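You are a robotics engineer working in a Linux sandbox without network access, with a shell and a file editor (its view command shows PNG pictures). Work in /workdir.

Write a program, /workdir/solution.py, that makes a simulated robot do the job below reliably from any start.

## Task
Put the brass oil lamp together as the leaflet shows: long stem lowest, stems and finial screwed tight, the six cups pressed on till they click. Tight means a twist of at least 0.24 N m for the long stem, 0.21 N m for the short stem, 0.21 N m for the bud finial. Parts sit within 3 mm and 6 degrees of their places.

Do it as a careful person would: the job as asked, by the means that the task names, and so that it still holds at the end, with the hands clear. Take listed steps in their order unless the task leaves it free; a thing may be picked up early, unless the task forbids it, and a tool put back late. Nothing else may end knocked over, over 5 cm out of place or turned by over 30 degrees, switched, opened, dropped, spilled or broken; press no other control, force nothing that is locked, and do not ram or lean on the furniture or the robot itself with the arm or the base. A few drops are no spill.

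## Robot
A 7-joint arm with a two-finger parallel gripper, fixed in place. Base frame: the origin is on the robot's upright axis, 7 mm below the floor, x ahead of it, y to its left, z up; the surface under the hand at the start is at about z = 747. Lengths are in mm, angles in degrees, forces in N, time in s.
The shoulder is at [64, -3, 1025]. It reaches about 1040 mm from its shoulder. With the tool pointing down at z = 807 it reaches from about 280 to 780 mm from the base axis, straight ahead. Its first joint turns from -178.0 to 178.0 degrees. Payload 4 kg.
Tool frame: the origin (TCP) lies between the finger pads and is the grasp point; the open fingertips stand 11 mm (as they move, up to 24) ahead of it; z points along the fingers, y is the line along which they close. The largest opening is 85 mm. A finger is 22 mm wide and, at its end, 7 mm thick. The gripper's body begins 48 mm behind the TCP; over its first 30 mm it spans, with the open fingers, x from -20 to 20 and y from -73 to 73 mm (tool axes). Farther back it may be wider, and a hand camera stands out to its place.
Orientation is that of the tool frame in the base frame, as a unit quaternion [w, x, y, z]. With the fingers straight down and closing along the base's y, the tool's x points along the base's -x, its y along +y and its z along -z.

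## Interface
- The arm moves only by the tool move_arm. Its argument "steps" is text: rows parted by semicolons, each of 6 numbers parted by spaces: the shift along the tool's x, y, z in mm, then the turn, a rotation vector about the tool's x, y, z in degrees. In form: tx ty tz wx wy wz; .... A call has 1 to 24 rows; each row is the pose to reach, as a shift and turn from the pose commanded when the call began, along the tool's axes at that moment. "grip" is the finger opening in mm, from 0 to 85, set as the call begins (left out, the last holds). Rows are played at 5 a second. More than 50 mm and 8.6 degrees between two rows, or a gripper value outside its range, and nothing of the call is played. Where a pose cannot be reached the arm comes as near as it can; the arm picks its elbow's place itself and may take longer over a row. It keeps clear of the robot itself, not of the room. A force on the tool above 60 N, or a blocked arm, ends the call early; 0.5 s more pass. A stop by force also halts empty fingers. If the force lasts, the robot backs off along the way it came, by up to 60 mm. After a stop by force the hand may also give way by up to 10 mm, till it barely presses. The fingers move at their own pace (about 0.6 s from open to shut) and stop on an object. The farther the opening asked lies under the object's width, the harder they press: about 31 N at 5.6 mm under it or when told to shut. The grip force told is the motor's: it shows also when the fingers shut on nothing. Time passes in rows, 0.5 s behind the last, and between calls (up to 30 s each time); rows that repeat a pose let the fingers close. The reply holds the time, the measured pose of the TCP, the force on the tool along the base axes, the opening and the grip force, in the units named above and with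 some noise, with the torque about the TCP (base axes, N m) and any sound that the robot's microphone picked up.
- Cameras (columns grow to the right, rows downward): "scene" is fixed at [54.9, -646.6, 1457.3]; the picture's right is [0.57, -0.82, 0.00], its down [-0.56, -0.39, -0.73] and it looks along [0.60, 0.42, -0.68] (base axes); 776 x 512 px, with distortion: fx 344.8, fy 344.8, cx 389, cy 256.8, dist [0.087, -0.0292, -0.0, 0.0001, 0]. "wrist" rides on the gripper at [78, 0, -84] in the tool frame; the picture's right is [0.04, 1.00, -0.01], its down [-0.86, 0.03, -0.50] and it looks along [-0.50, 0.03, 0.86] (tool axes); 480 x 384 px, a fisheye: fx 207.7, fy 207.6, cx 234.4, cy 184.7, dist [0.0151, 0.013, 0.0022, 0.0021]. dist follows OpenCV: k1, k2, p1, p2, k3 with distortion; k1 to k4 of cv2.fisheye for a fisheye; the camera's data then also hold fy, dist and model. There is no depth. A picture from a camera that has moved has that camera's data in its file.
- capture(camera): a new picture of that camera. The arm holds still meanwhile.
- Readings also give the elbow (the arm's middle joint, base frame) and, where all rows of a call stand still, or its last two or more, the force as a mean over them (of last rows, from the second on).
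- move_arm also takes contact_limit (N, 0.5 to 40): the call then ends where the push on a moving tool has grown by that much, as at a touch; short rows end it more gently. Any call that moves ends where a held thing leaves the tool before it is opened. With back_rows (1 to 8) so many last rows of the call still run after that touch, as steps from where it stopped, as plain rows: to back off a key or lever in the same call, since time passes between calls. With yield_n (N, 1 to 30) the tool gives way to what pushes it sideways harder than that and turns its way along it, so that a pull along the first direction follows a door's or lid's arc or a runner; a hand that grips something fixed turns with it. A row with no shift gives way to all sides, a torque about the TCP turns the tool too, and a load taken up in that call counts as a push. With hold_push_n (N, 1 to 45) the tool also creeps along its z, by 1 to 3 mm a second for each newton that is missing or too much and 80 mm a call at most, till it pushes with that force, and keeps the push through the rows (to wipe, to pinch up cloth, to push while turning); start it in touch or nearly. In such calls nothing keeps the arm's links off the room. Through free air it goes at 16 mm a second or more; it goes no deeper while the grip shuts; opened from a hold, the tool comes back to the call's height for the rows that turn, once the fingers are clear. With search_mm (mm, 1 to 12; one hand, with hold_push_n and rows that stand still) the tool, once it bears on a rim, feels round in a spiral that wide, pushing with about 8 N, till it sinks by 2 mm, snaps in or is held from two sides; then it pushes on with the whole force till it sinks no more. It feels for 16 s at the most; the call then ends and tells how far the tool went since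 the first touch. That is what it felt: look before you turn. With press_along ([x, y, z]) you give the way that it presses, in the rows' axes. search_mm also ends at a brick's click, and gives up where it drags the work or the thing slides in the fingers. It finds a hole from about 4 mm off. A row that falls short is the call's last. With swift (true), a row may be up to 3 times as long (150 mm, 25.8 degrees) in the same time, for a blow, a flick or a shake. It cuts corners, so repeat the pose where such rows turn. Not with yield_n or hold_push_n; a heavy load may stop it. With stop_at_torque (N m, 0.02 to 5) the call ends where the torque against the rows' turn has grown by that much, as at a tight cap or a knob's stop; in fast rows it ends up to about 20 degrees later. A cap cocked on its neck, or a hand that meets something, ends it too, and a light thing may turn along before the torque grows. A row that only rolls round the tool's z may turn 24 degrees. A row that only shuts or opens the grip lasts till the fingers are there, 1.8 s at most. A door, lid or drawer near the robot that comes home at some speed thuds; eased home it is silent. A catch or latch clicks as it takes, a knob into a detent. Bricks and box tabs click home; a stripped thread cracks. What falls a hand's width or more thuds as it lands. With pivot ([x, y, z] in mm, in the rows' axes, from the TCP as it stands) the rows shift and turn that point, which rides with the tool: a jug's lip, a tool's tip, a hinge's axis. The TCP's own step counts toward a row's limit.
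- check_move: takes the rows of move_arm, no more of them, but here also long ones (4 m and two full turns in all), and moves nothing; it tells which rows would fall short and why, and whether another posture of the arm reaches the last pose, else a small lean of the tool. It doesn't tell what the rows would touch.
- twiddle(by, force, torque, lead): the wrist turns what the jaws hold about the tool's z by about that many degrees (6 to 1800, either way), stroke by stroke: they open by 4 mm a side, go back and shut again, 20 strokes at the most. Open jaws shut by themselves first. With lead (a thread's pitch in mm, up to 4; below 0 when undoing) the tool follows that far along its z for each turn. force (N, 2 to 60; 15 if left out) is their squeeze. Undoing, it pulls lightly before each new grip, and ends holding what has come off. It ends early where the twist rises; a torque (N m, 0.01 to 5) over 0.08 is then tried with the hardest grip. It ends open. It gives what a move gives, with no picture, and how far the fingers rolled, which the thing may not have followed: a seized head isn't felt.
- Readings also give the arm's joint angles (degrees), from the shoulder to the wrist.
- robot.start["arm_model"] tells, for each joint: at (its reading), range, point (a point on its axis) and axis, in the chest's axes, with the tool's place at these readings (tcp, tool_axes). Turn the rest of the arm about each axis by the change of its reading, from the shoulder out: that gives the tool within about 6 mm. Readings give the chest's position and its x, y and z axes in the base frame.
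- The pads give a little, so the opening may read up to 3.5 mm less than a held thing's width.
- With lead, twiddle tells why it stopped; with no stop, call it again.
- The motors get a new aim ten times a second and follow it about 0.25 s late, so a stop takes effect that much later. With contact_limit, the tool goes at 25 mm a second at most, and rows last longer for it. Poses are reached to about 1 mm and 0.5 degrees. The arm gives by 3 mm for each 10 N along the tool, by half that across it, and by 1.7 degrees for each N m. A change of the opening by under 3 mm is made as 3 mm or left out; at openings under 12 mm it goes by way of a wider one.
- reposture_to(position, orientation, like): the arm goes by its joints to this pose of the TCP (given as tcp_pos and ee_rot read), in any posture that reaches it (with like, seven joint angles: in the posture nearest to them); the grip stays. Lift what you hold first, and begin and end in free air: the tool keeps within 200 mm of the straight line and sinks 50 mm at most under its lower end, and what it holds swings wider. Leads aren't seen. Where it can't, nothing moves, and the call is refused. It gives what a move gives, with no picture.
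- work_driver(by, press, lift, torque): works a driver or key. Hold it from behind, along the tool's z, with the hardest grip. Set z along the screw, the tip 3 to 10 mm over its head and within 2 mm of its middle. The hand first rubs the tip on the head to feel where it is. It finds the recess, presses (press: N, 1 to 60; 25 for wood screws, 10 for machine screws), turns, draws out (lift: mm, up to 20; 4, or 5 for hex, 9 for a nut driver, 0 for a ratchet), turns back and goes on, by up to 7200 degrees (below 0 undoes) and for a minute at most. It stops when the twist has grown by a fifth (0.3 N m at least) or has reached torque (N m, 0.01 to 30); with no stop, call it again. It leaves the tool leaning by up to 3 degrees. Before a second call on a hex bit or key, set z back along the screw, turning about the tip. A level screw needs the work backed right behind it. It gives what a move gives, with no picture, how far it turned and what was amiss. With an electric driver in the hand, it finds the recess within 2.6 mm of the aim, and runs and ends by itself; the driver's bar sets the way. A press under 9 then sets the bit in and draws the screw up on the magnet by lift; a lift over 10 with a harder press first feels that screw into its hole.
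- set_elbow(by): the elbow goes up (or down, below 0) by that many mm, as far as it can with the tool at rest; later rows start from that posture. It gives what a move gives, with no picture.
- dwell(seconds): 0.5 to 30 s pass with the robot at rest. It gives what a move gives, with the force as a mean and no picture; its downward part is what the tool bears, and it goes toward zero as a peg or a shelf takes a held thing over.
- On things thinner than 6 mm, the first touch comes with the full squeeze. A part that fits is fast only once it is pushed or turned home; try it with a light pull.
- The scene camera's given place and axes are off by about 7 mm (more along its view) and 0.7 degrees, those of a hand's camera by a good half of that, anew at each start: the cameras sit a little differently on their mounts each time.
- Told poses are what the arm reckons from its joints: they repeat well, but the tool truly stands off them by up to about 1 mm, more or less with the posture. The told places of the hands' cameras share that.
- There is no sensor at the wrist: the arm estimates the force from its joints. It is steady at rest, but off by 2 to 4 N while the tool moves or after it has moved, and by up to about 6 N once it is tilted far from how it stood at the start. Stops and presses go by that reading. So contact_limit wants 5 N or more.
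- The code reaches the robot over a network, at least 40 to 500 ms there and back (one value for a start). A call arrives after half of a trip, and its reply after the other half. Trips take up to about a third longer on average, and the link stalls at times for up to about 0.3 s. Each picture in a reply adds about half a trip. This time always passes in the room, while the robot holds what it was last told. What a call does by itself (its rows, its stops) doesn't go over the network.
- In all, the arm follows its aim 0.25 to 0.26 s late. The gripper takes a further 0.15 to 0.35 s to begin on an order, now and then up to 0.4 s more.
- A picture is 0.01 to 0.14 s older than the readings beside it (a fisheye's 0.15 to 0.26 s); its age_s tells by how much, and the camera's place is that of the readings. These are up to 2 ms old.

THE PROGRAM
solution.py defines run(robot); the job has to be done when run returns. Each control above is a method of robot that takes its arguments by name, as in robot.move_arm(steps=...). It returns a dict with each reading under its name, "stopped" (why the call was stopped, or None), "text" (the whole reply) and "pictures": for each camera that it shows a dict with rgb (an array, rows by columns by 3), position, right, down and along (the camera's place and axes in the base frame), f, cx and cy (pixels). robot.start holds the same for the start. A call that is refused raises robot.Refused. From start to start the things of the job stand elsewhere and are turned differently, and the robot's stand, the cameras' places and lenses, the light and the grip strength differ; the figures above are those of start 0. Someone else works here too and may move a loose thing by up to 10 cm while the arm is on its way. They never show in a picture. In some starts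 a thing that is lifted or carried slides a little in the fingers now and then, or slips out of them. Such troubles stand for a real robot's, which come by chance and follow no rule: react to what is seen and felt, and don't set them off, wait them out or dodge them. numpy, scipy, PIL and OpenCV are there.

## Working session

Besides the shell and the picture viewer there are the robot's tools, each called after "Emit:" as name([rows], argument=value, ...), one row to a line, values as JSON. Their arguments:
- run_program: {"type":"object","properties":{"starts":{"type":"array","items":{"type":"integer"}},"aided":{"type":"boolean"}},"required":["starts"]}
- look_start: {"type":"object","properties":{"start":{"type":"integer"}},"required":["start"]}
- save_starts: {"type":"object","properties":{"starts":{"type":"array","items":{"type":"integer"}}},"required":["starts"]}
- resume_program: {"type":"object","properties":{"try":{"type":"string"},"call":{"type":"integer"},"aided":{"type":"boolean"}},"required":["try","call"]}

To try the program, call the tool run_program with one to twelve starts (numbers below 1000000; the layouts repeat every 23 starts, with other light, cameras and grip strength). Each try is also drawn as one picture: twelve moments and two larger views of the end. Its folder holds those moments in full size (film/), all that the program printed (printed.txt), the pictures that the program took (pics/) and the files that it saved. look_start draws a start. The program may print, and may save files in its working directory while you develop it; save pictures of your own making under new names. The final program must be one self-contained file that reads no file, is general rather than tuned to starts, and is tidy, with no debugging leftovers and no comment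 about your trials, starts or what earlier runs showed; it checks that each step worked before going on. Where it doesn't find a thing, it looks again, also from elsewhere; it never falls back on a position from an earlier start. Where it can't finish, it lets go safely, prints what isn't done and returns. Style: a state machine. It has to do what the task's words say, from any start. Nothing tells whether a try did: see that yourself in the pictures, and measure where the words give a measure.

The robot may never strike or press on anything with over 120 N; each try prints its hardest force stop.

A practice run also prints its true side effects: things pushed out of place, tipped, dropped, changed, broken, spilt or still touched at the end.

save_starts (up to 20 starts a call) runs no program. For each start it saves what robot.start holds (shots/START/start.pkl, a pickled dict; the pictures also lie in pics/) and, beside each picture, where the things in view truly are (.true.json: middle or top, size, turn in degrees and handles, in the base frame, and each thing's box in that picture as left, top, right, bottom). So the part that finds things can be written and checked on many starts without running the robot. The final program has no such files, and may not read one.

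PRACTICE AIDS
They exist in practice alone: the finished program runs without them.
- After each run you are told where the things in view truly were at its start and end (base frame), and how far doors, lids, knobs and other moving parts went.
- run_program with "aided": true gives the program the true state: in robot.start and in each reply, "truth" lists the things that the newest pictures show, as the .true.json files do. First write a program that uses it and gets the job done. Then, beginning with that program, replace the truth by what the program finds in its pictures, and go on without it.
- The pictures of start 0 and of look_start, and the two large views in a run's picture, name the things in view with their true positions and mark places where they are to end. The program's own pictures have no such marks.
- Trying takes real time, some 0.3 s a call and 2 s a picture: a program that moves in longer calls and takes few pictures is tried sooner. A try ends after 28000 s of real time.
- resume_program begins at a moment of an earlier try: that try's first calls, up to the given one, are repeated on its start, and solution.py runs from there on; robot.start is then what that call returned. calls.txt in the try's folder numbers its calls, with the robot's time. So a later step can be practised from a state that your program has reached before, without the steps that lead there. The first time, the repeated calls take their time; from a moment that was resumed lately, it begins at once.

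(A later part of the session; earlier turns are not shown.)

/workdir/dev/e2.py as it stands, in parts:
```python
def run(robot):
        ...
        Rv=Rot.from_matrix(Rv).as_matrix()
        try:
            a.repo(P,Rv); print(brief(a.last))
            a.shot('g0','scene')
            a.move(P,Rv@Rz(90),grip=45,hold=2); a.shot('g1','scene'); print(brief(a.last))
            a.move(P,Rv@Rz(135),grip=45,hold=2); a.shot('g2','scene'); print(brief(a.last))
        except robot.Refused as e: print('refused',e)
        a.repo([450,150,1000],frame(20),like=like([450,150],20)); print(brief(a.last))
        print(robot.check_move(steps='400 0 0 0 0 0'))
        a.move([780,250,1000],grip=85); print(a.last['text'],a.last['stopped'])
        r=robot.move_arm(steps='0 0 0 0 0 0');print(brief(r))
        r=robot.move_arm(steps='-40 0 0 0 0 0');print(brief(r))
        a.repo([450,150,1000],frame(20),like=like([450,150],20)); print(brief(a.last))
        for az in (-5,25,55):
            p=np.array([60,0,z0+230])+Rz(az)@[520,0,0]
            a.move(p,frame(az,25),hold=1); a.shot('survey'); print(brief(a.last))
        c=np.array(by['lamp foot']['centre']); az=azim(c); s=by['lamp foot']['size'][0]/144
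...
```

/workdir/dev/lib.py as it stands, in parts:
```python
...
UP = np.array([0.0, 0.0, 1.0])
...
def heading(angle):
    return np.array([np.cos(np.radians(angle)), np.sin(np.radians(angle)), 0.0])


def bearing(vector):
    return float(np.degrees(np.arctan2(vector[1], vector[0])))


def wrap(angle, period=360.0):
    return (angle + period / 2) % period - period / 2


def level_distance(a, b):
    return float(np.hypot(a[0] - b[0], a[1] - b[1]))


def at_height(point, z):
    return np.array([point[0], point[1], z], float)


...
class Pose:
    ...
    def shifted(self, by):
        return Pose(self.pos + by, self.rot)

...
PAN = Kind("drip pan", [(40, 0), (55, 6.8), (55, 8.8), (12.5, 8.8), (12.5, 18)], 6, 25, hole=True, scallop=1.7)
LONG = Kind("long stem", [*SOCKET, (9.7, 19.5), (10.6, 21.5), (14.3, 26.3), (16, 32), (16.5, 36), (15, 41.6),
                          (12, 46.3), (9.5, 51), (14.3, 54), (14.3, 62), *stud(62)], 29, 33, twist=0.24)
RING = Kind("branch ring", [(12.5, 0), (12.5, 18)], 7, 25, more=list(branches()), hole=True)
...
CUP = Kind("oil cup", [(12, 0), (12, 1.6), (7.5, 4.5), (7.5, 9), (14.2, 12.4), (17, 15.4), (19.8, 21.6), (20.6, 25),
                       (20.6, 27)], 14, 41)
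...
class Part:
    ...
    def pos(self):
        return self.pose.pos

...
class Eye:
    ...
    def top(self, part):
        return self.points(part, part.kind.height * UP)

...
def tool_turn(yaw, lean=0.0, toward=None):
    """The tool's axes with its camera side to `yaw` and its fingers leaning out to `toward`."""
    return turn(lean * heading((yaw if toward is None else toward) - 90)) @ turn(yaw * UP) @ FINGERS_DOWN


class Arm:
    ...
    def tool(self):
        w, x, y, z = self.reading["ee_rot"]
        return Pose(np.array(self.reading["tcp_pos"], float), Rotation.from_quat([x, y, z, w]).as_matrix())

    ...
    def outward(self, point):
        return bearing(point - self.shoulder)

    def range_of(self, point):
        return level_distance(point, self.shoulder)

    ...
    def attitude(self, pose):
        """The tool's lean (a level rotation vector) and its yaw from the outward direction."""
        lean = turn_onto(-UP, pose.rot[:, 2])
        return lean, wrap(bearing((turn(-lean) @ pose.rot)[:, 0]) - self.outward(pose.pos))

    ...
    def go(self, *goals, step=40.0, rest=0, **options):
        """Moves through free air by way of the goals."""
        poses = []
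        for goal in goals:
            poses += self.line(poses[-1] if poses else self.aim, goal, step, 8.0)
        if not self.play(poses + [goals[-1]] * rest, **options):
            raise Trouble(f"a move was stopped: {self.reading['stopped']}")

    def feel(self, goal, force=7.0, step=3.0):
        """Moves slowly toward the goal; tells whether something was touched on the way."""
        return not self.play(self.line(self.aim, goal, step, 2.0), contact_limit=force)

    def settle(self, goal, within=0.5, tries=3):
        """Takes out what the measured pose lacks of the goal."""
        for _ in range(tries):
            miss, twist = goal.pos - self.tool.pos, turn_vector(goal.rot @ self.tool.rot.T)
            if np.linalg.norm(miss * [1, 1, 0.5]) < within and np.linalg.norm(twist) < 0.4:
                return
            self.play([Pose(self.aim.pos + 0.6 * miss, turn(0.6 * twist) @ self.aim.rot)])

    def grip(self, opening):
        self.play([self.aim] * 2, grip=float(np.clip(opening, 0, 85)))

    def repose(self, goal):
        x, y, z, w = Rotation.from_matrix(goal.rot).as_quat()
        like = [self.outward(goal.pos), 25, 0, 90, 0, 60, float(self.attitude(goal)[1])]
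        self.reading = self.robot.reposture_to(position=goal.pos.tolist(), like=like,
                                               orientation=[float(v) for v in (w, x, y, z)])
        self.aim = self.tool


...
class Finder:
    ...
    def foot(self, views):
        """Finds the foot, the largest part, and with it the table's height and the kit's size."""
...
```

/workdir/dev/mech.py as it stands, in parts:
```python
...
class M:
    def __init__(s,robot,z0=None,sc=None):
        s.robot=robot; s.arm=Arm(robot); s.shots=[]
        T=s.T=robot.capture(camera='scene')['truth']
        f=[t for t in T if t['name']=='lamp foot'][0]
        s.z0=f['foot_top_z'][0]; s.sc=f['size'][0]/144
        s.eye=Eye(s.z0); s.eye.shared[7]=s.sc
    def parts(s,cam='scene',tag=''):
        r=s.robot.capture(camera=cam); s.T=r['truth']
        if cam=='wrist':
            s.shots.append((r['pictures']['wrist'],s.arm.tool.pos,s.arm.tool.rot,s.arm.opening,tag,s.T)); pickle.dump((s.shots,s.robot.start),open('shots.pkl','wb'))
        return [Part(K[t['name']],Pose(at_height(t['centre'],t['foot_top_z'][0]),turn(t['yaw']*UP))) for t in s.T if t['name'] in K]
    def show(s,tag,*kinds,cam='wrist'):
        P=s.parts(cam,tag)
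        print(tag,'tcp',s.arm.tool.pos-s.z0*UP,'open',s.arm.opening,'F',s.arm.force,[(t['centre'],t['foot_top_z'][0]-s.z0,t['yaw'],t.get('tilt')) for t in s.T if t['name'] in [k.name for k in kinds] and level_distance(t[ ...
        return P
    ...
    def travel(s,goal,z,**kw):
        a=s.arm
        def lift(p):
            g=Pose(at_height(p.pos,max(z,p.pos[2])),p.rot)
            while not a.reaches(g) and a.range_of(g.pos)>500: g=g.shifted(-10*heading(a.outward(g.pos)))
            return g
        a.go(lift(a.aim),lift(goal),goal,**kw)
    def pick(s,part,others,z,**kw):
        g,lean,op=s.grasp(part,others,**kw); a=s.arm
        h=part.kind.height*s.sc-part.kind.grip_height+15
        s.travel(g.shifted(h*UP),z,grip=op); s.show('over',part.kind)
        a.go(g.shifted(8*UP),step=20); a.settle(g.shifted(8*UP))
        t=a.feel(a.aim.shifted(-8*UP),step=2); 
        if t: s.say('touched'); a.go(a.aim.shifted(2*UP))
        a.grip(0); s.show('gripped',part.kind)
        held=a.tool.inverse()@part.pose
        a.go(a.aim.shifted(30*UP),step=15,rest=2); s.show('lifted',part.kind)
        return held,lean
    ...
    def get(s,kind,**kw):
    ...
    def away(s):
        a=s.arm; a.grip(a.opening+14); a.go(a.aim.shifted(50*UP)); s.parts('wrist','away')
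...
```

```bash
cd /workdir; cut -c1-330 runs/017_start17/printed.txt | head -40
```

```text
tw 569.2 [ 505.4 -147.8 1011.8] j7 -92.0 0.1 [0.4 0.6 0.2] [506.0, -148.0, 782.0] 0 -134.0 [262. 327. 153.] None 800.0 []
tw 631.5 [ 505.2 -147.2 1009.6] j7 -164.4 0.05 [0.1 0.8 0.3] [506.0, -148.0, 782.0] 0 -134.0 [262. 327.  73.] None 800.0 []
tw 679.8 [ 504.5 -148.4 1008.6] j7 -88.4 0.04 [ 0.8  1.  -0.5] [506.0, -148.0, 782.0] 0 -134.0 [254. 304. 138.] the twist at the wrist rose to the torque asked for 316.0 []
grip 681.8 [ 504.5 -148.4 1008.3] j7 -88.4 0.04 [ 0.7  1.  -0.5] [506.0, -148.0, 782.0] 0 -134.0 [254. 304. 138.] None None []
proof 686.0 [ 504.3 -148.5 1008.5] j7 -101.8 0.36 [-5.1  2.6 24.1] [506.0, -148.0, 782.0] 0 -134.0 [254. 300. 138.] None None []
open 688.3 [ 504.2 -148.5 1008.6] j7 -102.0 0.05 [ 0.3  0.5 -0.8] [506.0, -148.0, 782.0] 0 -134.0 [254. 300. 138.] None None []
 | t: 688.3 | tcp_pos: [504.2, -148.5, 1008.6] | contact_force: [0.5, 0.3, -0.9] | mean force: [0.28, 0.48, -0.79] | ft_torque: [0.08, 0.17, 0.05] | opening: 44.8 | grasp_force: 0.1
aim err [  1.2   1.3 -13.1] [-0.3  0.8 -0.4]
grasp oil cup lean 0 clear 15.0 yaw 0
over tcp [517.6 140.1  61.1] open 54.8 F [1.5 2.4 0.2] [([518.0, 141.0, 762.0], 1.0, -108.0, 0)]
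gripped tcp [518.  140.7  35.2] open 38.3 F [0.2 0.2 0.1] [([518.0, 141.0, 762.0], 0.0, -109.0, 0)]
lifted tcp [517.8 140.4  65.2] open 38.3 F [ 0.7 -0.8 -0.9] [([517.0, 140.0, 793.0], 31.0, -109.0, 0)]
peg [698.8 309.1 761.8] 15.538520448785505
above tcp [698.6 308.7  75.8] open 38.3 F [ 0.6  0.3 -0.9] [([698.0, 309.0, 803.0], 41.0, -108.0, 0)]
felt True tcp [699.9 309.1  41.9] open 38.3 F [0.1 0.6 0.6] [([699.0, 309.0, 769.0], 7.0, -108.0, 0)]
0 [699.6 308.8 790.9] [0.1 0.9 1.2] [699.0, 309.0, 769.0] 0 [506.0, -148.0, 782.0] 0 [] []
1 [699.7 308.9 790.9] [-0.2  0.7  3.2] [699.0, 309.0, 769.0] 0 [506.0, -148.0, 782.0] 0 [] []
2 [700.  309.  790.9] [-0.7  0.4  4.5] [699.0, 309.0, 769.0] 0 [506.0, -148.0, 782.0] 0 [] []
3 [699.9 308.9 790.9] [0.7 1.2 5.1] [699.0, 309.0, 769.0] 0 [506.0, -148.0, 782.0] 0 [] []
4 [700.1 309.  790.8] [-1.7 -0.1  7.2] [699.0, 309.0, 769.0] 0 [506.0, -148.0, 782.0] 0 [] []
5 [700.  308.9 790.8] [-0.5  0.7  7.6] [699.0, 309.0, 769.0] 0 [506.0, -148.0, 782.0] 0 [] []
6 [700.  308.9 790.8] [-0.8  0.5  8.9] [699.0, 309.0, 769.0] 0 [506.0, -148.0, 782.0] 0 [] []
7 [700.  308.9 790.8] [-1.2  0.2 10.1] [699.0, 309.0, 769.0] 0 [506.0, -148.0, 782.0] 0 [] []
8 [700.  308.9 790.8] [-1.8  0.  11.4] [699.0, 309.0, 769.0] 0 [506.0, -148.0, 782.0] 0 [] []
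9 [700.1 308.9 790.8] [-2.3 -0.3 12.5] [699.0, 309.0, 769.0] 0 [506.0, -148.0, 782.0] 0 [] []
10 [700.1 308.9 790.8] [-2.9 -0.4 13.8] [700.0, 309.0, 769.0] 0 [506.0, -148.0, 782.0] 0 [] []
11 [700.1 309.  790.8] [-3.5 -0.7 15.1] [700.0, 309.0, 769.0] 0 [506.0, -148.0, 782.0] 0 [] []
12 [700.2 309.  790.8] [-4.1 -1.  16.4] [700.0, 309.0, 769.0] 0 [506.0, -148.0, 782.0] 0 [] []
13 [700.2 309.  790.8] [-4.5 -1.2 17.6] [700.0, 309.0, 769.0] 0 [506.0, -148.0, 782.0] 0 [] []
grasp oil cup lean 0 clear 15.0 yaw 0
over tcp [700.1 309.   68.4] open 55.6 F [0.5 0.  1.2] [([700.0, 309.0, 769.0], 7.0, -108.0, 0)]
gripped tcp [700.1 309.3  41.3] open 37.3 F [ 1.5 -0.7  0.8] [([700.0, 309.0, 769.0], 7.0, -108.0, 0)]
lifted tcp [700.2 309.   71.2] open 37.3 F [ 0.4  1.  -0.5] [([700.0, 309.0, 799.0], 38.0, -108.0, 0)]
peg [592.4 291.3 761.8] 135.45826098451553
above tcp [591.5 290.8  76.2] open 37.3 F [ 0.7 -0.5 -0.1] [([592.0, 291.0, 804.0], 42.0, 4.0, 0)]
felt True tcp [592.2 291.   41.5] open 37.3 F [-1.2  0.9 -0.1] [([593.0, 291.0, 769.0], 7.0, 4.0, 0)]
0 [592.2 291.  790.4] [-1.3  0.7  1.6] [593.0, 291.0, 769.0] 0 [506.0, -148.0, 782.0] 0 [] []
1 [592.2 291.  790.4] [-1.7  0.4  3.6] [593.0, 291.0, 769.0] 0 [506.0, -148.0, 782.0] 0 [] []
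2 [592.3 291.  790.4] [-2.1  0.   5.2] [593.0, 291.0, 769.0] 0 [506.0, -148.0, 782.0] 0 [] []
3 [592.3 291.  790.4] [-2.7 -0.3  6.7] [593.0, 291.0, 769.0] 0 [506.0, -148.0, 782.0] 0 [] []
```

View /workdir/runs/017_start17/film.png

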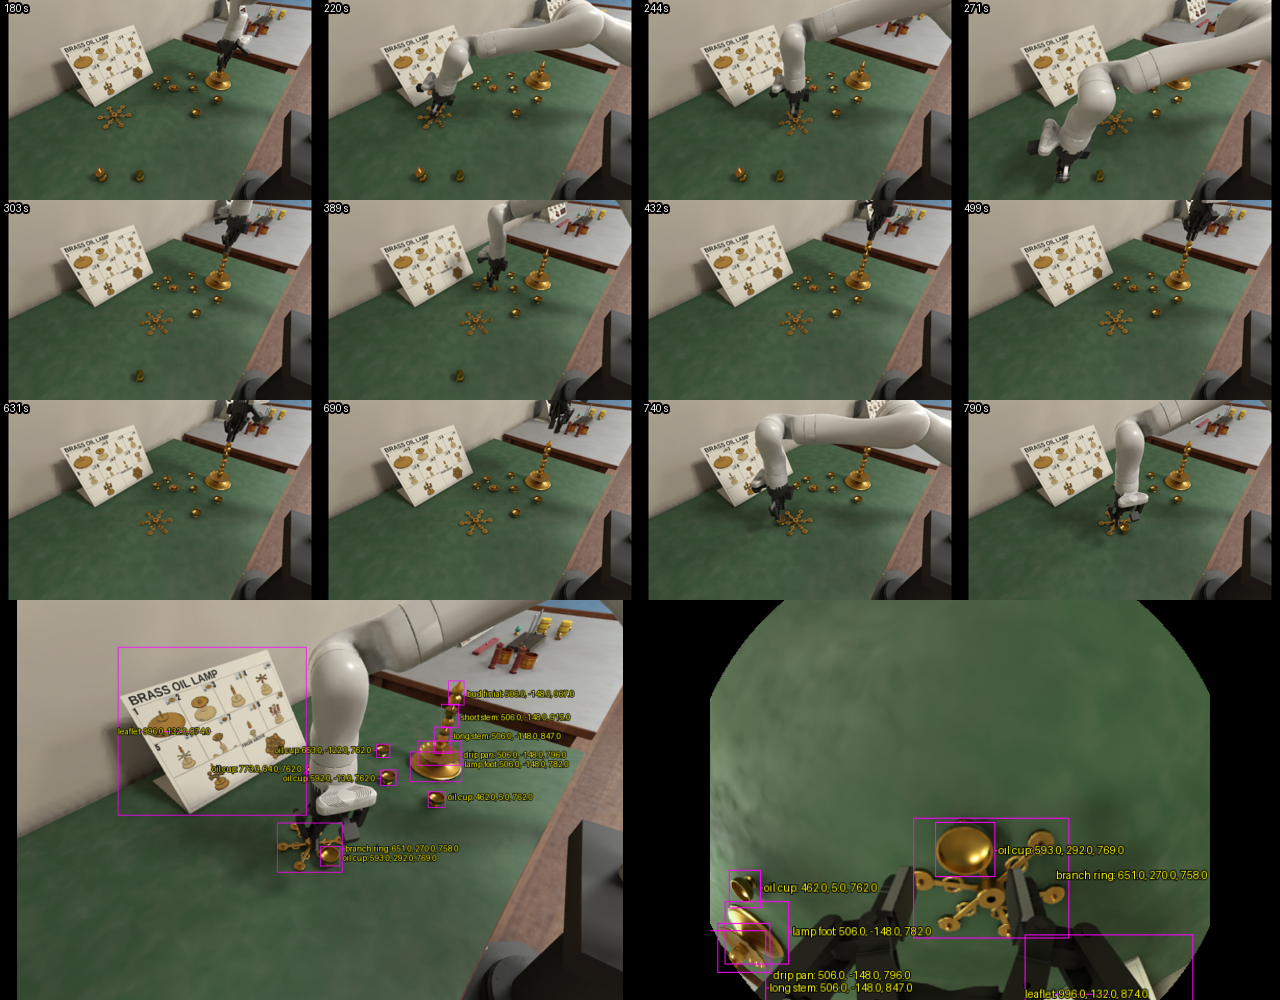

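```bash
cd /workdir; python3 - <<'E'
import pickle
s=pickle.load(open('shots/0/start.pkl','rb')); print(s['arm_model']['range'], s['arm_model']['at']); print(s['text'][:1500])
E
```

```text
[[-175.0, 175.0], [-126.0, 126.0], [-175.0, 175.0], [2.0, 145.0], [-175.0, 175.0], [-117.0, 117.0], [-175.0, 175.0]] [51.48, 38.76, 83.85, 92.91, -38.67, 83.81, -144.51]
t: 0.0
tcp_pos: [492.7, 25.6, 1002.1]
ee_rot: [0.0, 0.0, 1.0, -0.001]
contact_force: [0.0, 0.0, 0.0]
ft_torque: [0.0, 0.0, 0.0]
opening: 85.3
grasp_force: 0.1
joint angles: [51.5, 38.8, 83.9, 92.9, -38.7, 83.8, -144.5]
elbow: [236.0, 202.8, 1348.9]
chest position: [-0.1, -0.1, 1024.7]
chest axes: [[1.0, 0.0, 0.0], [0.0, 1.0, 0.0], [0.0, 0.0, 1.0]]
```

```bash
cd /workdir; cat > dev/e11.py <<'E'
def run(robot):
    m=M(robot); a=m.arm; P=m.parts(); foot=P[0]; m.az=a.outward(foot.pos); z0=m.z0; sc=m.sc; print(z0,sc)
    a.repose(Pose(at_height(a.shoulder+450*heading(m.az),z0+240),tool_turn(m.az)))
    def extra(): return [l for l in a.reading['text'].split('\n') if not l.startswith(('t:','tcp','ee_','contact','mean f','ft_','open','grasp','joint','elbow','chest','truth'))]
    def rel(kind,p):
        T=robot.capture(camera='wrist')['truth']; c=min([t for t in T if t['name']==kind.name],key=lambda t:level_distance(t['centre'],p)); return at_height(c['centre'],c['foot_top_z'][0])-p,c['tilt']
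    def trials(kind,held,top,rot,depth,base,offs):
        g=Pose(top-rot@held.pos,rot); m.travel(g.shifted(25*UP),z0+150+kind.grip_height); print('joints',a.reading['joint angles'],a.attitude(a.aim)[1])
        for off in offs:
            h=g.shifted(3*UP+rot@np.array([*off,0])); a.go(a.aim.shifted((h.pos[2]-a.aim.pos[2])*UP),h,step=15); a.settle(h)
            t=a.feel(a.aim.shifted(-(depth+8)*UP),step=2); d=a.tool.pos-g.pos
            print(kind.name,off,'felt',t,d,rel(kind,top),rel(base.kind,base.pos))
            if d[2]>-2.5 or off==(0,0):
                t0=a.reading['t']; a.reading=robot.move_arm(steps='0 0 0 0 0 0;0 0 0 0 0 0',hold_push_n=8,search_mm=5); a.aim=a.tool
                print('   search %.1f s'%(a.reading['t']-t0),a.tool.pos-g.pos,a.force,rel(kind,top),rel(base.kind,base.pos),extra(),a.reading['stopped'],[k for k in a.reading if k not in robot.start])
                a.go(a.aim.shifted((depth+12)*UP),step=10); print('   aim err',a.tool.pos-a.aim.pos); a.aim=a.tool
    if a.range_of(foot.pos)<590:
        for n in range(3):
            P=m.parts(); ring=[p for p in P if p.kind is RING][0]
            part=[p for p in P if p.kind is CUP and p.pos[2]<z0+3][0]
            held,_=m.pick(part,[p for p in P if p is not part],z0+150,gh=12)
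            out=a.outward(ring.pos); ang=out+wrap(bearing(ring.pose.rot[:,0])-out,60)+(0,60,-60)[n]; peg=ring.pos+sc*(66*heading(ang)+12.5*UP)
            trials(CUP,held,peg,tool_turn(ang-22),8,ring,[(0,0),(1,0),(2,0),(0,-2),(-3,1),(0,0.01)] if n==0 else [(0,.01)])
            for f in ((15,25,35,45),(45,),(45,))[n]:
                t0=a.reading['t']; a.reading=robot.move_arm(steps=';'.join(['0 0 0 0 0 0']*10),hold_push_n=f,**({'search_mm':2} if n==2 else {}))
                print('press',f,'%.1f s'%(a.reading['t']-t0),a.tool.pos-peg,a.force,rel(CUP,peg),rel(RING,ring.pos),extra())
            a.aim=a.tool; a.go(a.aim.shifted(12*UP),step=4); print(a.tool.pos-peg,a.force); a.grip(55);print(a.tool.pos-peg,a.force); a.go(a.aim.shifted(60*UP));  print('   aim err',a.tool.pos-a.aim.pos,rel(CUP,peg)); a.aim=a.tool
    else:
        for kind,depth,gh in ((PAN,28,3),(LONG,8,29)):
            held,P=m.get(kind,gh=gh); foot=P[0]
            trials(kind,held,m.eye.top(foot),tool_turn(a.outward(foot.pos)),depth,foot,[(1,0),(2,0),(0,-2),(-3,1),(0,0),(0,0.01)]); m.away()
E
cat dev/lib.py dev/mech.py dev/e11.py > solution.py
```

```text
(no output)
```

Emit:
run_program(starts=[7,17], aided=true)

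```text
start 7: the program ran to its end; ended at 232 s after 139 calls; force stops 0; side effects: none; picture: runs/018_start7/film.png
truly, at the start (base frame, mm): lamp foot middle [408.0, -466.0, 776.0], turned -131.0 degrees; drip pan middle [672.0, -412.0, 751.0], turned -125.0 degrees; branch ring middle [369.0, -285.0, 751.0], turned -145.0 degrees; crown dish middle [354.0, -674.0, 751.0], turned -127.0 degrees; long stem middle [387.0, -788.0, 788.0], turned -96.0 degrees; short stem middle [433.0, -162.0, 780.0], turned -121.0 degrees; bud finial middle [716.0, -291.0, 770.0], turned -84.0 degrees; oil cup middle [263.0, -400.0, 755.0], turned -120.0 degrees; oil cup middle [226.0, -529.0, 755.0], turned -170.0 degrees; oil cup middle [86.0, -519.0, 755.0], turned -113.0 degrees; oil cup middle [331.0, -552.0, 755.0], turned -118.0 degrees; oil cup middle [263.0, -650.0, 755.0], turned -137.0 degrees; oil cup middle [195.0, -666.0, 755.0], turned -156.0 degrees
truly, at the end (base frame, mm): lamp foot middle [408.0, -466.0, 776.0], turned -131.0 degrees; drip pan middle [672.0, -412.0, 751.0], turned -125.0 degrees; branch ring middle [319.0, -235.0, 751.0], turned -132.0 degrees; crown dish middle [354.0, -674.0, 751.0], turned -127.0 degrees; long stem middle [387.0, -788.0, 788.0], turned -96.0 degrees; short stem middle [433.0, -162.0, 780.0], turned -121.0 degrees; bud finial middle [716.0, -291.0, 770.0], turned -84.0 degrees; oil cup middle [386.0, -249.0, 762.0], turned -94.0 degrees; oil cup middle [274.0, -286.0, 762.0], turned 110.0 degrees; oil cup middle [86.0, -519.0, 755.0], turned -113.0 degrees; oil cup middle [331.0, -552.0, 755.0], turned -118.0 degrees
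the tool went since the first touch: [-0.9, 5.3, 0.0]'] None ['mean force', "joints allow a turn about the tool's z of", 'the tool went since the first touch']
   aim err [-0.6  0.3 -4.1]
press 15 2.6 s [ 1.1  3.2 36.3] [-2.3  1.3  9.4] (array([1.5, 3.7, 0.2]), 1) (array([-5., 13.,  0.]), 0) []
press 25 2.8 s [ 2.4  2.3 36.3] [-3.8  2.4 23.5] (array([2.5, 2.7, 0.2]), 1) (array([-3., 12.,  0.]), 0) []
press 35 2.8 s [ 2.9  1.9 36.3] [-5.2  3.2 33.3] (array([3.5, 2.7, 0.2]), 1) (array([-3., 12.,  0.]), 0) []
press 45 2.8 s [ 2.4  2.5 21. ] [-4.3  2.2 38.2] (array([  1.5,   3.7, -16.8]), 11) (array([-58.,  54.,   0.]), 0) []
[ 2.5  2.3 21. ] [-2.2  1.8 17. ]
[ 2.4  2.4 21. ] [-1.8  1.3 -0.6]
   aim err [ -2.3   1.4 -22. ] (array([ -1.5,   7.7, -12.8]), 0)
grasp oil cup lean 0 clear 15.0 yaw 0
over tcp [ 429.3 -306.6   63. ] open 58.0 F [ 0.2 -1.1 -0.4] [([429.0, -306.0, 755.0], 0.0, -100.0, 0)]
gripped tcp [ 429.2 -305.5   35.2] open 42.0 F [-0.9 -0.2 -0.3] [([430.0, -305.0, 755.0], 0.0, -100.0, 0)]
lifted tcp [ 428.7 -305.7   65.3] open 42.0 F [-1.3  0.9 -2.1] [([429.0, -305.0, 785.0], 30.0, -100.0, 0)]
joints [-38.5, 31.6, -2.5, 114.0, 2.2, 34.7, 8.8] 10.449546742878368
oil cup (0, 0.01) felt True [ 0.2  0.  -5.2] (array([ 0.3,  0.7, -5.8]), 0) (array([1., 0., 0.]), 0)
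press 45 2.8 s [ 3.2 -1.6 28.7] [-5.7  2.2 36.8] (array([ 3.3, -1.3, -6.8]), 0) (array([ 4., -2.,  0.]), 0) ['heard: snap']
[ 3.3 -1.7 28.8] [-1.8 -0.6 17.9]
[ 3.3 -1.6 28.7] [-2.   0.2 -0.1]
   aim err [ -2.8   1.8 -19.8] (array([ 3.3, -1.3, -6.8]), 0)
grasp oil cup lean 0 clear 15.0 yaw 0
over tcp [ 227.7 -530.    62.1] open 58.3 F [-0.1 -0.2 -0.6] [([226.0, -529.0, 755.0], 0.0, -170.0, 0)]
gripped tcp [ 225.8 -529.1   34.4] open 41.5 F [-0.2  0.7 -0.9] [([226.0, -529.0, 755.0], 0.0, -170.0, 0)]
lifted tcp [ 226.1 -528.6   64.4] open 41.5 F [-0.8  0.5 -2.4] [([227.0, -529.0, 785.0], 30.0, -170.0, 0)]
joints [-34.9, 30.2, 25.3, 121.4, -23.4, 33.2, -68.7] -92.86821497572012
oil cup (0, 0.01) felt True [ 0.6 -0.1 -5. ] (array([ 1.9,  0.2, -5.8]), 0) (array([1., 0., 0.]), 0)
press 45 16.7 s [ 2.5 -1.2 28.1] [-1.2  0.5  8.2] (array([ 3.9, -0.8, -6.8]), 0) (array([ 6., -3.,  0.]), 0) ['the tool went since the first touch: [1.7, -0.7, -1.0]', 'heard: snap', 'stopped in row 10: it sank and bears again, or is held from two sides; the commanded pose is now the measured one']
[ 2.9 -1.2 39.5] [-2.4  0.3 -3.8]
[ 2.6 -1.2 39.6] [-2.4  0.9 -1.8]
   aim err [-0.2 -0.2  0.1] (array([-3.1,  3.2, -6.8]), 0)

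start 17: the program crashed; ended at 19 s after 11 calls; force stops 0; side effects: none; picture: runs/018_start17/film.png
truly, at the start (base frame, mm): lamp foot middle [676.0, 136.0, 782.0], turned -98.0 degrees; drip pan middle [502.0, 263.0, 758.0], turned -132.0 degrees; branch ring middle [825.0, 339.0, 758.0], turned -82.0 degrees; crown dish middle [689.0, 27.0, 758.0], turned -150.0 degrees; long stem middle [748.0, -118.0, 792.0], turned -62.0 degrees; short stem middle [676.0, 550.0, 784.0], turned -74.0 degrees; bud finial middle [573.0, 488.0, 776.0], turned -133.0 degrees; oil cup middle [518.0, 141.0, 762.0], turned -108.0 degrees; oil cup middle [592.0, -13.0, 762.0], turned -77.0 degrees; oil cup middle [462.0, 5.0, 762.0], turned -113.0 degrees; oil cup middle [773.0, 64.0, 762.0], turned -112.0 degrees; oil cup middle [754.0, -13.0, 762.0], turned -103.0 degrees; oil cup middle [653.0, -122.0, 762.0], turned -102.0 degrees
truly, at the end (base frame, mm): lamp foot middle [676.0, 136.0, 782.0], turned -98.0 degrees; drip pan middle [511.0, 384.0, 758.0], turned 171.0 degrees; branch ring middle [825.0, 339.0, 758.0], turned -82.0 degrees; crown dish middle [689.0, 27.0, 758.0], turned -150.0 degrees; long stem middle [748.0, -118.0, 792.0], turned -62.0 degrees; short stem middle [676.0, 550.0, 784.0], turned -74.0 degrees; bud finial middle [573.0, 488.0, 776.0], turned -133.0 degrees; oil cup middle [518.0, 141.0, 762.0], turned -108.0 degrees; oil cup middle [592.0, -13.0, 762.0], turned -77.0 degrees; oil cup middle [462.0, 5.0, 762.0], turned -113.0 degrees; oil cup middle [773.0, 64.0, 762.0], turned -112.0 degrees; oil cup middle [754.0, -13.0, 762.0], turned -103.0 degrees
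749.0 0.9444444444444444
grasp drip pan lean 0 clear 15.0 yaw 0
over tcp [502.6 263.6  53.6] open 39.7 F [1.1 0.9 1.1] [([478.0, 319.0, 758.0], 1.0, -132.0, 0)]
gripped tcp [502.3 263.   29.6] open 7.3 F [1.2 0.3 2.2] [([479.0, 306.0, 758.0], 1.0, -125.0, 0)]
Traceback (most recent call last):
  File "solution.py", line 824, in run
    held,P=m.get(kind,gh=gh); foot=P[0]
           ~~~~~^^^^^^^^^^^^
  File "solution.py", line 781, in get
    held,lean=s.pick(part,O,z,**kw)
              ~~~~~~^^^^^^^^^^^^^^^
  File "solution.py", line 766, in pick
    a.go(a.aim.shifted(30*UP),step=15,rest=2); s.show('lifted',part.kind)
    ~~~~^^^^^^^^^^^^^^^^^^^^^^^^^^^^^^^^^^^^^
  File "solution.py", line 625, in go
    raise Trouble(f"a move was stopped: {self.reading['stopped']}")
<run_path>.Trouble: a move was stopped: stopped in row 4: the held thing left the tool; the commanded pose is now the measured one
```

```bash
cd /workdir; cat runs/018_start*/printed.txt | grep -v '^over\|^grip\|^lifted\|^grasp' | sed 's/array//g' | cut -c1-420
```

```text
749.0 0.9444444444444444
Traceback (most recent call last):
  File "solution.py", line 824, in run
    held,P=m.get(kind,gh=gh); foot=P[0]
           ~~~~~^^^^^^^^^^^^
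  File "solution.py", line 781, in get
    held,lean=s.pick(part,O,z,**kw)
              ~~~~~~^^^^^^^^^^^^^^^
  File "solution.py", line 766, in pick
    a.go(a.aim.shifted(30*UP),step=15,rest=2); s.show('lifted',part.kind)
    ~~~~^^^^^^^^^^^^^^^^^^^^^^^^^^^^^^^^^^^^^
  File "solution.py", line 625, in go
    raise Trouble(f"a move was stopped: {self.reading['stopped']}")
<run_path>.Trouble: a move was stopped: stopped in row 4: the held thing left the tool; the commanded pose is now the measured one
742.0 1.0277777777777777
joints [-41.2, 39.3, -1.1, 96.7, 1.0, 43.9, -7.4] -6.739347781954962
oil cup (0, 0) felt True [-0.5 -0.1 -5.6] (([-0.5,  0.7, -5.8]), 0) (([1., 0., 0.]), 0)
   search 17.4 s [-0.9  4.9 -5.6] [-1.5  0.6  6.1] (([-0.5,  4.7, -5.8]), 0) (([-1.,  4.,  0.]), 0) ['the tool went since the first touch: [-1.1, 5.3, 0.0]'] None ['mean force', "joints allow a turn about the tool's z of", 'the tool went since the first touch']
   aim err [-0.3  1.3 -4.6]
oil cup (1, 0) felt True [ 1.3 -1.1  1.3] (([ 1.5, -1.3,  1.2]), 0) (([-2.,  6.,  0.]), 0)
   search 17.4 s [-3.7 -2.3  1.3] [-0.2  0.3  5.6] (([-3.5, -2.3,  1.2]), 0) (([-4.,  5.,  0.]), 0) ['the tool went since the first touch: [-5.1, -1.2, 0.0]'] None ['mean force', "joints allow a turn about the tool's z of", 'the tool went since the first touch']
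   aim err [-1.7  1.4 -4.2]
oil cup (2, 0) felt True [ 2.1 -1.5  1.2] (([ 2.5, -1.3,  1.2]), 0) (([-4.,  6.,  0.]), 0)
   search 17.3 s [1.4 3.2 1.3] [-1.8  0.2  6.1] (([1.5, 3.7, 1.2]), 1) (([-3., 11.,  0.]), 0) ['the tool went since the first touch: [-0.7, 5.0, 0.0]'] None ['mean force', "joints allow a turn about the tool's z of", 'the tool went since the first touch']
   aim err [-0.7  1.3 -4.6]
oil cup (0, -2) felt True [2.2 0.6 1.1] (([2.5, 0.7, 1.2]), 1) (([-2., 11.,  0.]), 0)
   search 17.4 s [-3.6 -0.1  1.2] [-0.5  0.2  5.9] (([-3.5,  0.7,  1.2]), 1) (([-6., 11.,  0.]), 0) ['the tool went since the first touch: [-5.8, -1.1, 0.0]'] None ['mean force', "joints allow a turn about the tool's z of", 'the tool went since the first touch']
   aim err [-1.   2.  -5.1]
oil cup (-3, 1) felt True [-2.2  1.1  1.4] (([-1.5,  1.7,  1.2]), 0) (([-6., 11.,  0.]), 0)
   search 17.5 s [-7.2 -1.1  1.2] [-1.2  0.5  5.8] (([-6.5, -1.3,  1.2]), 0) (([-7., 11.,  0.]), 0) ['the tool went since the first touch: [-5.4, -1.4, 0.0]'] None ['mean force', "joints allow a turn about the tool's z of", 'the tool went since the first touch']
   aim err [-1.1  2.2 -4.5]
oil cup (0, 0.01) felt True [ 0.4 -0.7  1.4] (([ 0.5, -0.3,  0.2]), 1) (([-7., 11.,  0.]), 0)
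   search 17.4 s [0.1 4.1 1.1] [-0.6  0.2  6.1] (([0.5, 4.7, 0.2]), 1) (([-7., 14.,  0.]), 0) ['the tool went since the first touch: [-0.9, 5.3, 0.0]'] None ['mean force', "joints allow a turn about the tool's z of", 'the tool went since the first touch']
   aim err [-0.6  0.3 -4.1]
press 15 2.6 s [ 1.1  3.2 36.3] [-2.3  1.3  9.4] (([1.5, 3.7, 0.2]), 1) (([-5., 13.,  0.]), 0) []
press 25 2.8 s [ 2.4  2.3 36.3] [-3.8  2.4 23.5] (([2.5, 2.7, 0.2]), 1) (([-3., 12.,  0.]), 0) []
press 35 2.8 s [ 2.9  1.9 36.3] [-5.2  3.2 33.3] (([3.5, 2.7, 0.2]), 1) (([-3., 12.,  0.]), 0) []
press 45 2.8 s [ 2.4  2.5 21. ] [-4.3  2.2 38.2] (([  1.5,   3.7, -16.8]), 11) (([-58.,  54.,   0.]), 0) []
[ 2.5  2.3 21. ] [-2.2  1.8 17. ]
[ 2.4  2.4 21. ] [-1.8  1.3 -0.6]
   aim err [ -2.3   1.4 -22. ] (([ -1.5,   7.7, -12.8]), 0)
joints [-38.5, 31.6, -2.5, 114.0, 2.2, 34.7, 8.8] 10.449546742878368
oil cup (0, 0.01) felt True [ 0.2  0.  -5.2] (([ 0.3,  0.7, -5.8]), 0) (([1., 0., 0.]), 0)
press 45 2.8 s [ 3.2 -1.6 28.7] [-5.7  2.2 36.8] (([ 3.3, -1.3, -6.8]), 0) (([ 4., -2.,  0.]), 0) ['heard: snap']
[ 3.3 -1.7 28.8] [-1.8 -0.6 17.9]
[ 3.3 -1.6 28.7] [-2.   0.2 -0.1]
   aim err [ -2.8   1.8 -19.8] (([ 3.3, -1.3, -6.8]), 0)
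joints [-34.9, 30.2, 25.3, 121.4, -23.4, 33.2, -68.7] -92.86821497572012
oil cup (0, 0.01) felt True [ 0.6 -0.1 -5. ] (([ 1.9,  0.2, -5.8]), 0) (([1., 0., 0.]), 0)
press 45 16.7 s [ 2.5 -1.2 28.1] [-1.2  0.5  8.2] (([ 3.9, -0.8, -6.8]), 0) (([ 6., -3.,  0.]), 0) ['the tool went since the first touch: [1.7, -0.7, -1.0]', 'heard: snap', 'stopped in row 10: it sank and bears again, or is held from two sides; the commanded pose is now the measured one']
[ 2.9 -1.2 39.5] [-2.4  0.3 -3.8]
[ 2.6 -1.2 39.6] [-2.4  0.9 -1.8]
   aim err [-0.2 -0.2  0.1] (([-3.1,  3.2, -6.8]), 0)
```

```bash
cd /workdir; python3 - <<'E'
s=open('dev/mech.py').read()
s=s.replace("""        s.travel(g.shifted(h*UP),z,grip=op); s.show('over',part.kind)
""","""        s.travel(g.shifted(h*UP),z,grip=op); P=s.show('over',part.kind)
        q=min([p for p in P if p.kind is part.kind],key=lambda p:level_distance(p.pos,part.pos))
        if level_distance(q.pos,part.pos)>3: print('MOVED'); return s.pick(q,others,z,**kw)
""")
open('dev/mech.py','w').write(s)
E
cat > dev/e11.py <<'E'
def run(robot):
    m=M(robot); a=m.arm; P=m.parts(); foot=P[0]; m.az=a.outward(foot.pos); z0=m.z0; sc=m.sc; print(z0,sc)
    a.repose(Pose(at_height(a.shoulder+450*heading(m.az),z0+240),tool_turn(m.az)))
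    def rel(kind,p):
        T=robot.capture(camera='wrist')['truth']; c=min([t for t in T if t['name']==kind.name],key=lambda t:level_distance(t['centre'],p)); return at_height(c['centre'],c['foot_top_z'][0])-p,c['tilt']
    def trials(kind,held,top,rot,base):
        g=Pose(top-rot@held.pos,rot); m.travel(g.shifted(25*UP),z0+150+kind.grip_height)
        for off in [(x,0) for x in (3,-3,2.5,-2.5,2,-2,1.5,-1.5,1,-1,.5,-.5,0)]:
            h=g.shifted(4*UP+np.array([*off,0])); a.go(a.aim.shifted((h.pos[2]-a.aim.pos[2])*UP),h,step=15)
            t=a.feel(a.aim.shifted(-(8)*UP),step=2,force=5); d=a.tool.pos-g.pos
            print(kind.name,off,'felt',t,d,a.force,a.reading['t'])
        print(rel(base.kind,base.pos))
    if a.range_of(foot.pos)<590:
            P=m.parts(); ring=[p for p in P if p.kind is RING][0]
            held,_=m.get(CUP,gh=12)
            out=a.outward(ring.pos); ang=out+wrap(bearing(ring.pose.rot[:,0])-out,60); peg=ring.pos+sc*(66*heading(ang)+12.5*UP)
            trials(CUP,held,peg,tool_turn(ang-22),ring)
    else:
        for kind,depth,gh in ((PAN,28,3),(LONG,8,29)):
            held,P=m.get(kind,gh=gh); foot=P[0]
            trials(kind,held,m.eye.top(foot),tool_turn(a.outward(foot.pos)),foot); a.feel(a.aim.shifted(-30*UP));m.away()
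E
cat dev/lib.py dev/mech.py dev/e11.py > solution.py
```

```text
(no output)
```

Emit:
run_program(starts=[7,17], aided=true)

```text
start 7: the program ran to its end; ended at 51 s after 44 calls; force stops 0; side effects: oil cup0 is still touched; picture: runs/019_start7/film.png
truly, at the start (base frame, mm): lamp foot middle [408.0, -466.0, 776.0], turned -131.0 degrees; drip pan middle [672.0, -412.0, 751.0], turned -125.0 degrees; branch ring middle [369.0, -285.0, 751.0], turned -145.0 degrees; crown dish middle [354.0, -674.0, 751.0], turned -127.0 degrees; long stem middle [387.0, -788.0, 788.0], turned -96.0 degrees; short stem middle [433.0, -162.0, 780.0], turned -121.0 degrees; bud finial middle [716.0, -291.0, 770.0], turned -84.0 degrees; oil cup middle [263.0, -400.0, 755.0], turned -120.0 degrees; oil cup middle [226.0, -529.0, 755.0], turned -170.0 degrees; oil cup middle [86.0, -519.0, 755.0], turned -113.0 degrees; oil cup middle [331.0, -552.0, 755.0], turned -118.0 degrees; oil cup middle [263.0, -650.0, 755.0], turned -137.0 degrees; oil cup middle [195.0, -666.0, 755.0], turned -156.0 degrees
truly, at the end (base frame, mm): lamp foot middle [408.0, -466.0, 776.0], turned -131.0 degrees; drip pan middle [672.0, -412.0, 751.0], turned -125.0 degrees; branch ring middle [369.0, -285.0, 751.0], turned -145.0 degrees; crown dish middle [354.0, -674.0, 751.0], turned -127.0 degrees; long stem middle [387.0, -788.0, 788.0], turned -96.0 degrees; short stem middle [433.0, -162.0, 780.0], turned -121.0 degrees; bud finial middle [716.0, -291.0, 770.0], turned -84.0 degrees; oil cup middle [430.0, -313.0, 764.0], turned -104.0 degrees; oil cup middle [226.0, -529.0, 755.0], turned -170.0 degrees; oil cup middle [86.0, -519.0, 755.0],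 turned -113.0 degrees; oil cup middle [331.0, -552.0, 755.0], turned -118.0 degrees; oil cup middle [263.0, -650.0, 755.0], turned -137.0 degrees; oil cup middle [195.0, -666.0, 755.0], turned -156.0 degrees; leaflet middle [634.0, -712.0, 867.0], turned -136.0 degrees
742.0 1.0277777777777777
grasp oil cup lean 0 clear 15.0 yaw 0
over tcp [ 262.3 -400.2   63.7] open 58.3 F [-1.4  0.1 -0.2] [([263.0, -400.0, 755.0], 0.0, -120.0, 0)]
gripped tcp [ 263.  -399.5   35.4] open 42.0 F [-2.9 -0.7 -0.8] [([263.0, -400.0, 755.0], 0.0, -120.0, 0)]
lifted tcp [ 262.8 -399.6   65. ] open 42.0 F [-0.6  0.9 -2.4] [([263.0, -400.0, 785.0], 29.0, -120.0, 0)]
oil cup (3, 0) felt False [ 2.2 -0.  -3.8] [-1.   1.4 -1.7] 22.5
oil cup (-3, 0) felt True [-3.6 -0.7  1.5] [-1.8  0.9 -0.7] 24.9
oil cup (2.5, 0) felt False [ 2.2 -0.5 -3.9] [-2.2  2.4 -1.8] 27.3
oil cup (-2.5, 0) felt True [-2.3 -0.8  1.4] [-0.5  0.8 -1. ] 29.7
oil cup (2, 0) felt False [ 1.9 -0.5 -3.9] [-1.2 -0.4 -1.2] 32.0
oil cup (-2, 0) felt True [-2.1 -0.3  1.4] [ 0.3  1.  -1. ] 34.4
oil cup (1.5, 0) felt False [ 1.  -0.7 -3.9] [-1.6  0.  -0.3] 36.7
oil cup (-1.5, 0) felt False [-1.8 -0.4 -3.9] [ 0.6  0.9 -2.3] 39.0
oil cup (1, 0) felt False [ 0.5 -0.5 -4. ] [-1.5  1.1 -1.8] 41.4
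oil cup (-1, 0) felt False [-1.5 -0.5 -4.7] [ 0.1  0.5 -0.9] 43.7
oil cup (0.5, 0) felt False [ 0.2 -0.6 -4.5] [-1.1  1.7 -1.2] 46.1
oil cup (-0.5, 0) felt False [-0.9 -0.4 -4.1] [-1.1  0.8 -0.6] 48.4
oil cup (0, 0) felt False [-0.8 -0.4 -3.8] [-2.   0.  -1.4] 50.8
(array([0., 0., 0.]), 0)

start 17: the program ran to its end; ended at 125 s after 89 calls; force stops 0; side effects: none; picture: runs/019_start17/film.png
truly, at the start (base frame, mm): lamp foot middle [676.0, 136.0, 782.0], turned -98.0 degrees; drip pan middle [502.0, 263.0, 758.0], turned -132.0 degrees; branch ring middle [825.0, 339.0, 758.0], turned -82.0 degrees; crown dish middle [689.0, 27.0, 758.0], turned -150.0 degrees; long stem middle [748.0, -118.0, 792.0], turned -62.0 degrees; short stem middle [676.0, 550.0, 784.0], turned -74.0 degrees; bud finial middle [573.0, 488.0, 776.0], turned -133.0 degrees; oil cup middle [518.0, 141.0, 762.0], turned -108.0 degrees; oil cup middle [592.0, -13.0, 762.0], turned -77.0 degrees; oil cup middle [462.0, 5.0, 762.0], turned -113.0 degrees; oil cup middle [773.0, 64.0, 762.0], turned -112.0 degrees; oil cup middle [754.0, -13.0, 762.0], turned -103.0 degrees; oil cup middle [653.0, -122.0, 762.0], turned -102.0 degrees
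truly, at the end (base frame, mm): lamp foot middle [676.0, 137.0, 782.0], turned -98.0 degrees; drip pan middle [676.0, 137.0, 796.0], turned -151.0 degrees; branch ring middle [825.0, 339.0, 758.0], turned -82.0 degrees; crown dish middle [689.0, 27.0, 758.0], turned -150.0 degrees; long stem middle [676.0, 137.0, 851.0], turned -34.0 degrees; short stem middle [676.0, 550.0, 784.0], turned -74.0 degrees; bud finial middle [573.0, 488.0, 776.0], turned -133.0 degrees; oil cup middle [518.0, 141.0, 762.0], turned -108.0 degrees; oil cup middle [592.0, -13.0, 762.0], turned -77.0 degrees; oil cup middle [462.0, 5.0, 762.0], turned -113.0 degrees; oil cup middle [773.0, 64.0, 762.0], turned -112.0 degrees; oil cup middle [754.0, -13.0, 762.0], turned -103.0 degrees; oil cup middle [653.0, -122.0, 762.0], turned -102.0 degrees; leaflet middle [996.0, 132.0, 874.0], turned -101.0 degrees
444444444
grasp drip pan lean 0 clear 15.0 yaw 0
over tcp [501.6 264.   55.1] open 39.7 F [1.2 1.2 1.3] [([502.0, 263.0, 758.0], 1.0, -132.0, 0)]
gripped tcp [502.3 262.7  28.1] open 24.0 F [0.6 1.1 0.9] [([502.0, 263.0, 758.0], 1.0, -132.0, 0)]
lifted tcp [502.1 262.8  57.6] open 24.0 F [-0.3 -0.1  0. ] [([502.0, 263.0, 788.0], 30.0, -132.0, 0)]
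drip pan (3, 0) felt True [2.4 0.7 0.7] [-0.6  0.4  0.3] 27.9
drip pan (-3, 0) felt True [-3.4  0.8  0.7] [-0.6  0.1  0.3] 30.7
drip pan (2.5, 0) felt True [2.3 0.7 0.8] [-0.2  0.3  1.4] 33.6
drip pan (-2.5, 0) felt True [-2.8  0.4  0.7] [ 0.1  0.1 -0.1] 36.4
drip pan (2, 0) felt True [ 1.7  0.7 -0.1] [ 0.4  0.1 -0.1] 39.2
drip pan (-2, 0) felt True [-1.   0.4 -0.9] [ 1.2 -0.7  1.1] 42.2
drip pan (1.5, 0) felt True [ 0.3  0.4 -1.4] [ 0.9  0.1 -0.1] 45.2
drip pan (-1.5, 0) felt False [-1.   0.4 -2.6] [3.3 0.5 0.7] 47.8
drip pan (1, 0) felt False [ 0.3  0.7 -2.3] [-0.3 -1.2 -0.8] 51.2
drip pan (-1, 0) felt False [-0.9  0.6 -4.3] [ 3.5 -0.8 -0.1] 55.0
drip pan (0.5, 0) felt False [-0.1  0.7 -4. ] [ 1.1 -0.1  0. ] 57.6
drip pan (-0.5, 0) felt False [-0.7  0.3 -4. ] [1.2 1.6 0.9] 60.3
drip pan (0, 0) felt False [-0.8  0.4 -4.1] [0.6 2.1 0.1] 62.9
(array([0., 0., 1.]), 0)
grasp long stem lean 0 clear 15.0 yaw 0
over tcp [ 748.1 -115.9  121.4] open 47.2 F [ 1.4 -0.3 -1.4] [([748.0, -118.0, 792.0], 0.0, -62.0, 0)]
gripped tcp [ 747.7 -117.9   50.8] open 30.8 F [-0.1  0.7 -0.5] [([748.0, -118.0, 792.0], 0.0, -62.0, 0)]
lifted tcp [ 748.3 -118.4   80.9] open 30.8 F [ 1.1  0.6 -1.5] [([748.0, -118.0, 822.0], 31.0, -62.0, 0)]
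long stem (3, 0) felt False [ 2.9  0.5 -1. ] [-0.9  1.2  3.2] 87.8
long stem (-3, 0) felt False [-3.4  0.4 -0.9] [-0.9 -0.5  1.7] 90.4
long stem (2.5, 0) felt False [ 2.  -0.1 -1.5] [-0.9  0.3  0.2] 93.1
long stem (-2.5, 0) felt True [-2.3  0.5 -0.8] [ 0.6  0.5 -0.2] 96.2
long stem (2, 0) felt True [ 1.1  0.1 -2.6] [ 0.1 -0.1 -0.9] 99.1
long stem (-2, 0) felt False [-1.1  0.2 -2.3] [2.2 0.  0.4] 101.9
long stem (1.5, 0) felt False [ 1.3  0.2 -2.4] [-0.1  0.5  0.3] 104.6
long stem (-1.5, 0) felt False [-0.6 -0.  -2.8] [2.7 0.8 0.8] 107.2
long stem (1, 0) felt False [ 0.8  0.4 -3.2] [ 1.4  1.3 -0.8] 109.9
long stem (-1, 0) felt False [-0.5  0.2 -3.5] [ 0.8  2.1 -2. ] 112.5
long stem (0.5, 0) felt False [ 0.9  0.2 -3.9] [ 0.6  1.4 -1.6] 115.2
long stem (-0.5, 0) felt False [-0.4  0.7 -3.3] [ 1.6  1.7 -1. ] 117.8
long stem (0, 0) felt False [-0.1  0.5 -3.9] [ 1.2  0.3 -1.1] 120.5
(array([ 0.,  0., -1.]), 0)
```

```bash
cd /workdir; head -22 runs/019_start17/printed.txt | cut -c1-200
```

```text
749.0 0.9444444444444444
grasp drip pan lean 0 clear 15.0 yaw 0
over tcp [501.6 264.   55.1] open 39.7 F [1.2 1.2 1.3] [([502.0, 263.0, 758.0], 1.0, -132.0, 0)]
gripped tcp [502.3 262.7  28.1] open 24.0 F [0.6 1.1 0.9] [([502.0, 263.0, 758.0], 1.0, -132.0, 0)]
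lifted tcp [502.1 262.8  57.6] open 24.0 F [-0.3 -0.1  0. ] [([502.0, 263.0, 788.0], 30.0, -132.0, 0)]
drip pan (3, 0) felt True [2.4 0.7 0.7] [-0.6  0.4  0.3] 27.9
drip pan (-3, 0) felt True [-3.4  0.8  0.7] [-0.6  0.1  0.3] 30.7
drip pan (2.5, 0) felt True [2.3 0.7 0.8] [-0.2  0.3  1.4] 33.6
drip pan (-2.5, 0) felt True [-2.8  0.4  0.7] [ 0.1  0.1 -0.1] 36.4
drip pan (2, 0) felt True [ 1.7  0.7 -0.1] [ 0.4  0.1 -0.1] 39.2
drip pan (-2, 0) felt True [-1.   0.4 -0.9] [ 1.2 -0.7  1.1] 42.2
drip pan (1.5, 0) felt True [ 0.3  0.4 -1.4] [ 0.9  0.1 -0.1] 45.2
drip pan (-1.5, 0) felt False [-1.   0.4 -2.6] [3.3 0.5 0.7] 47.8
drip pan (1, 0) felt False [ 0.3  0.7 -2.3] [-0.3 -1.2 -0.8] 51.2
drip pan (-1, 0) felt False [-0.9  0.6 -4.3] [ 3.5 -0.8 -0.1] 55.0
drip pan (0.5, 0) felt False [-0.1  0.7 -4. ] [ 1.1 -0.1  0. ] 57.6
drip pan (-0.5, 0) felt False [-0.7  0.3 -4. ] [1.2 1.6 0.9] 60.3
drip pan (0, 0) felt False [-0.8  0.4 -4.1] [0.6 2.1 0.1] 62.9
(array([0., 0., 1.]), 0)
grasp long stem lean 0 clear 15.0 yaw 0
over tcp [ 748.1 -115.9  121.4] open 47.2 F [ 1.4 -0.3 -1.4] [([748.0, -118.0, 792.0], 0.0, -62.0, 0)]
gripped tcp [ 747.7 -117.9   50.8] open 30.8 F [-0.1  0.7 -0.5] [([748.0, -118.0, 792.0], 0.0, -62.0, 0)]
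```

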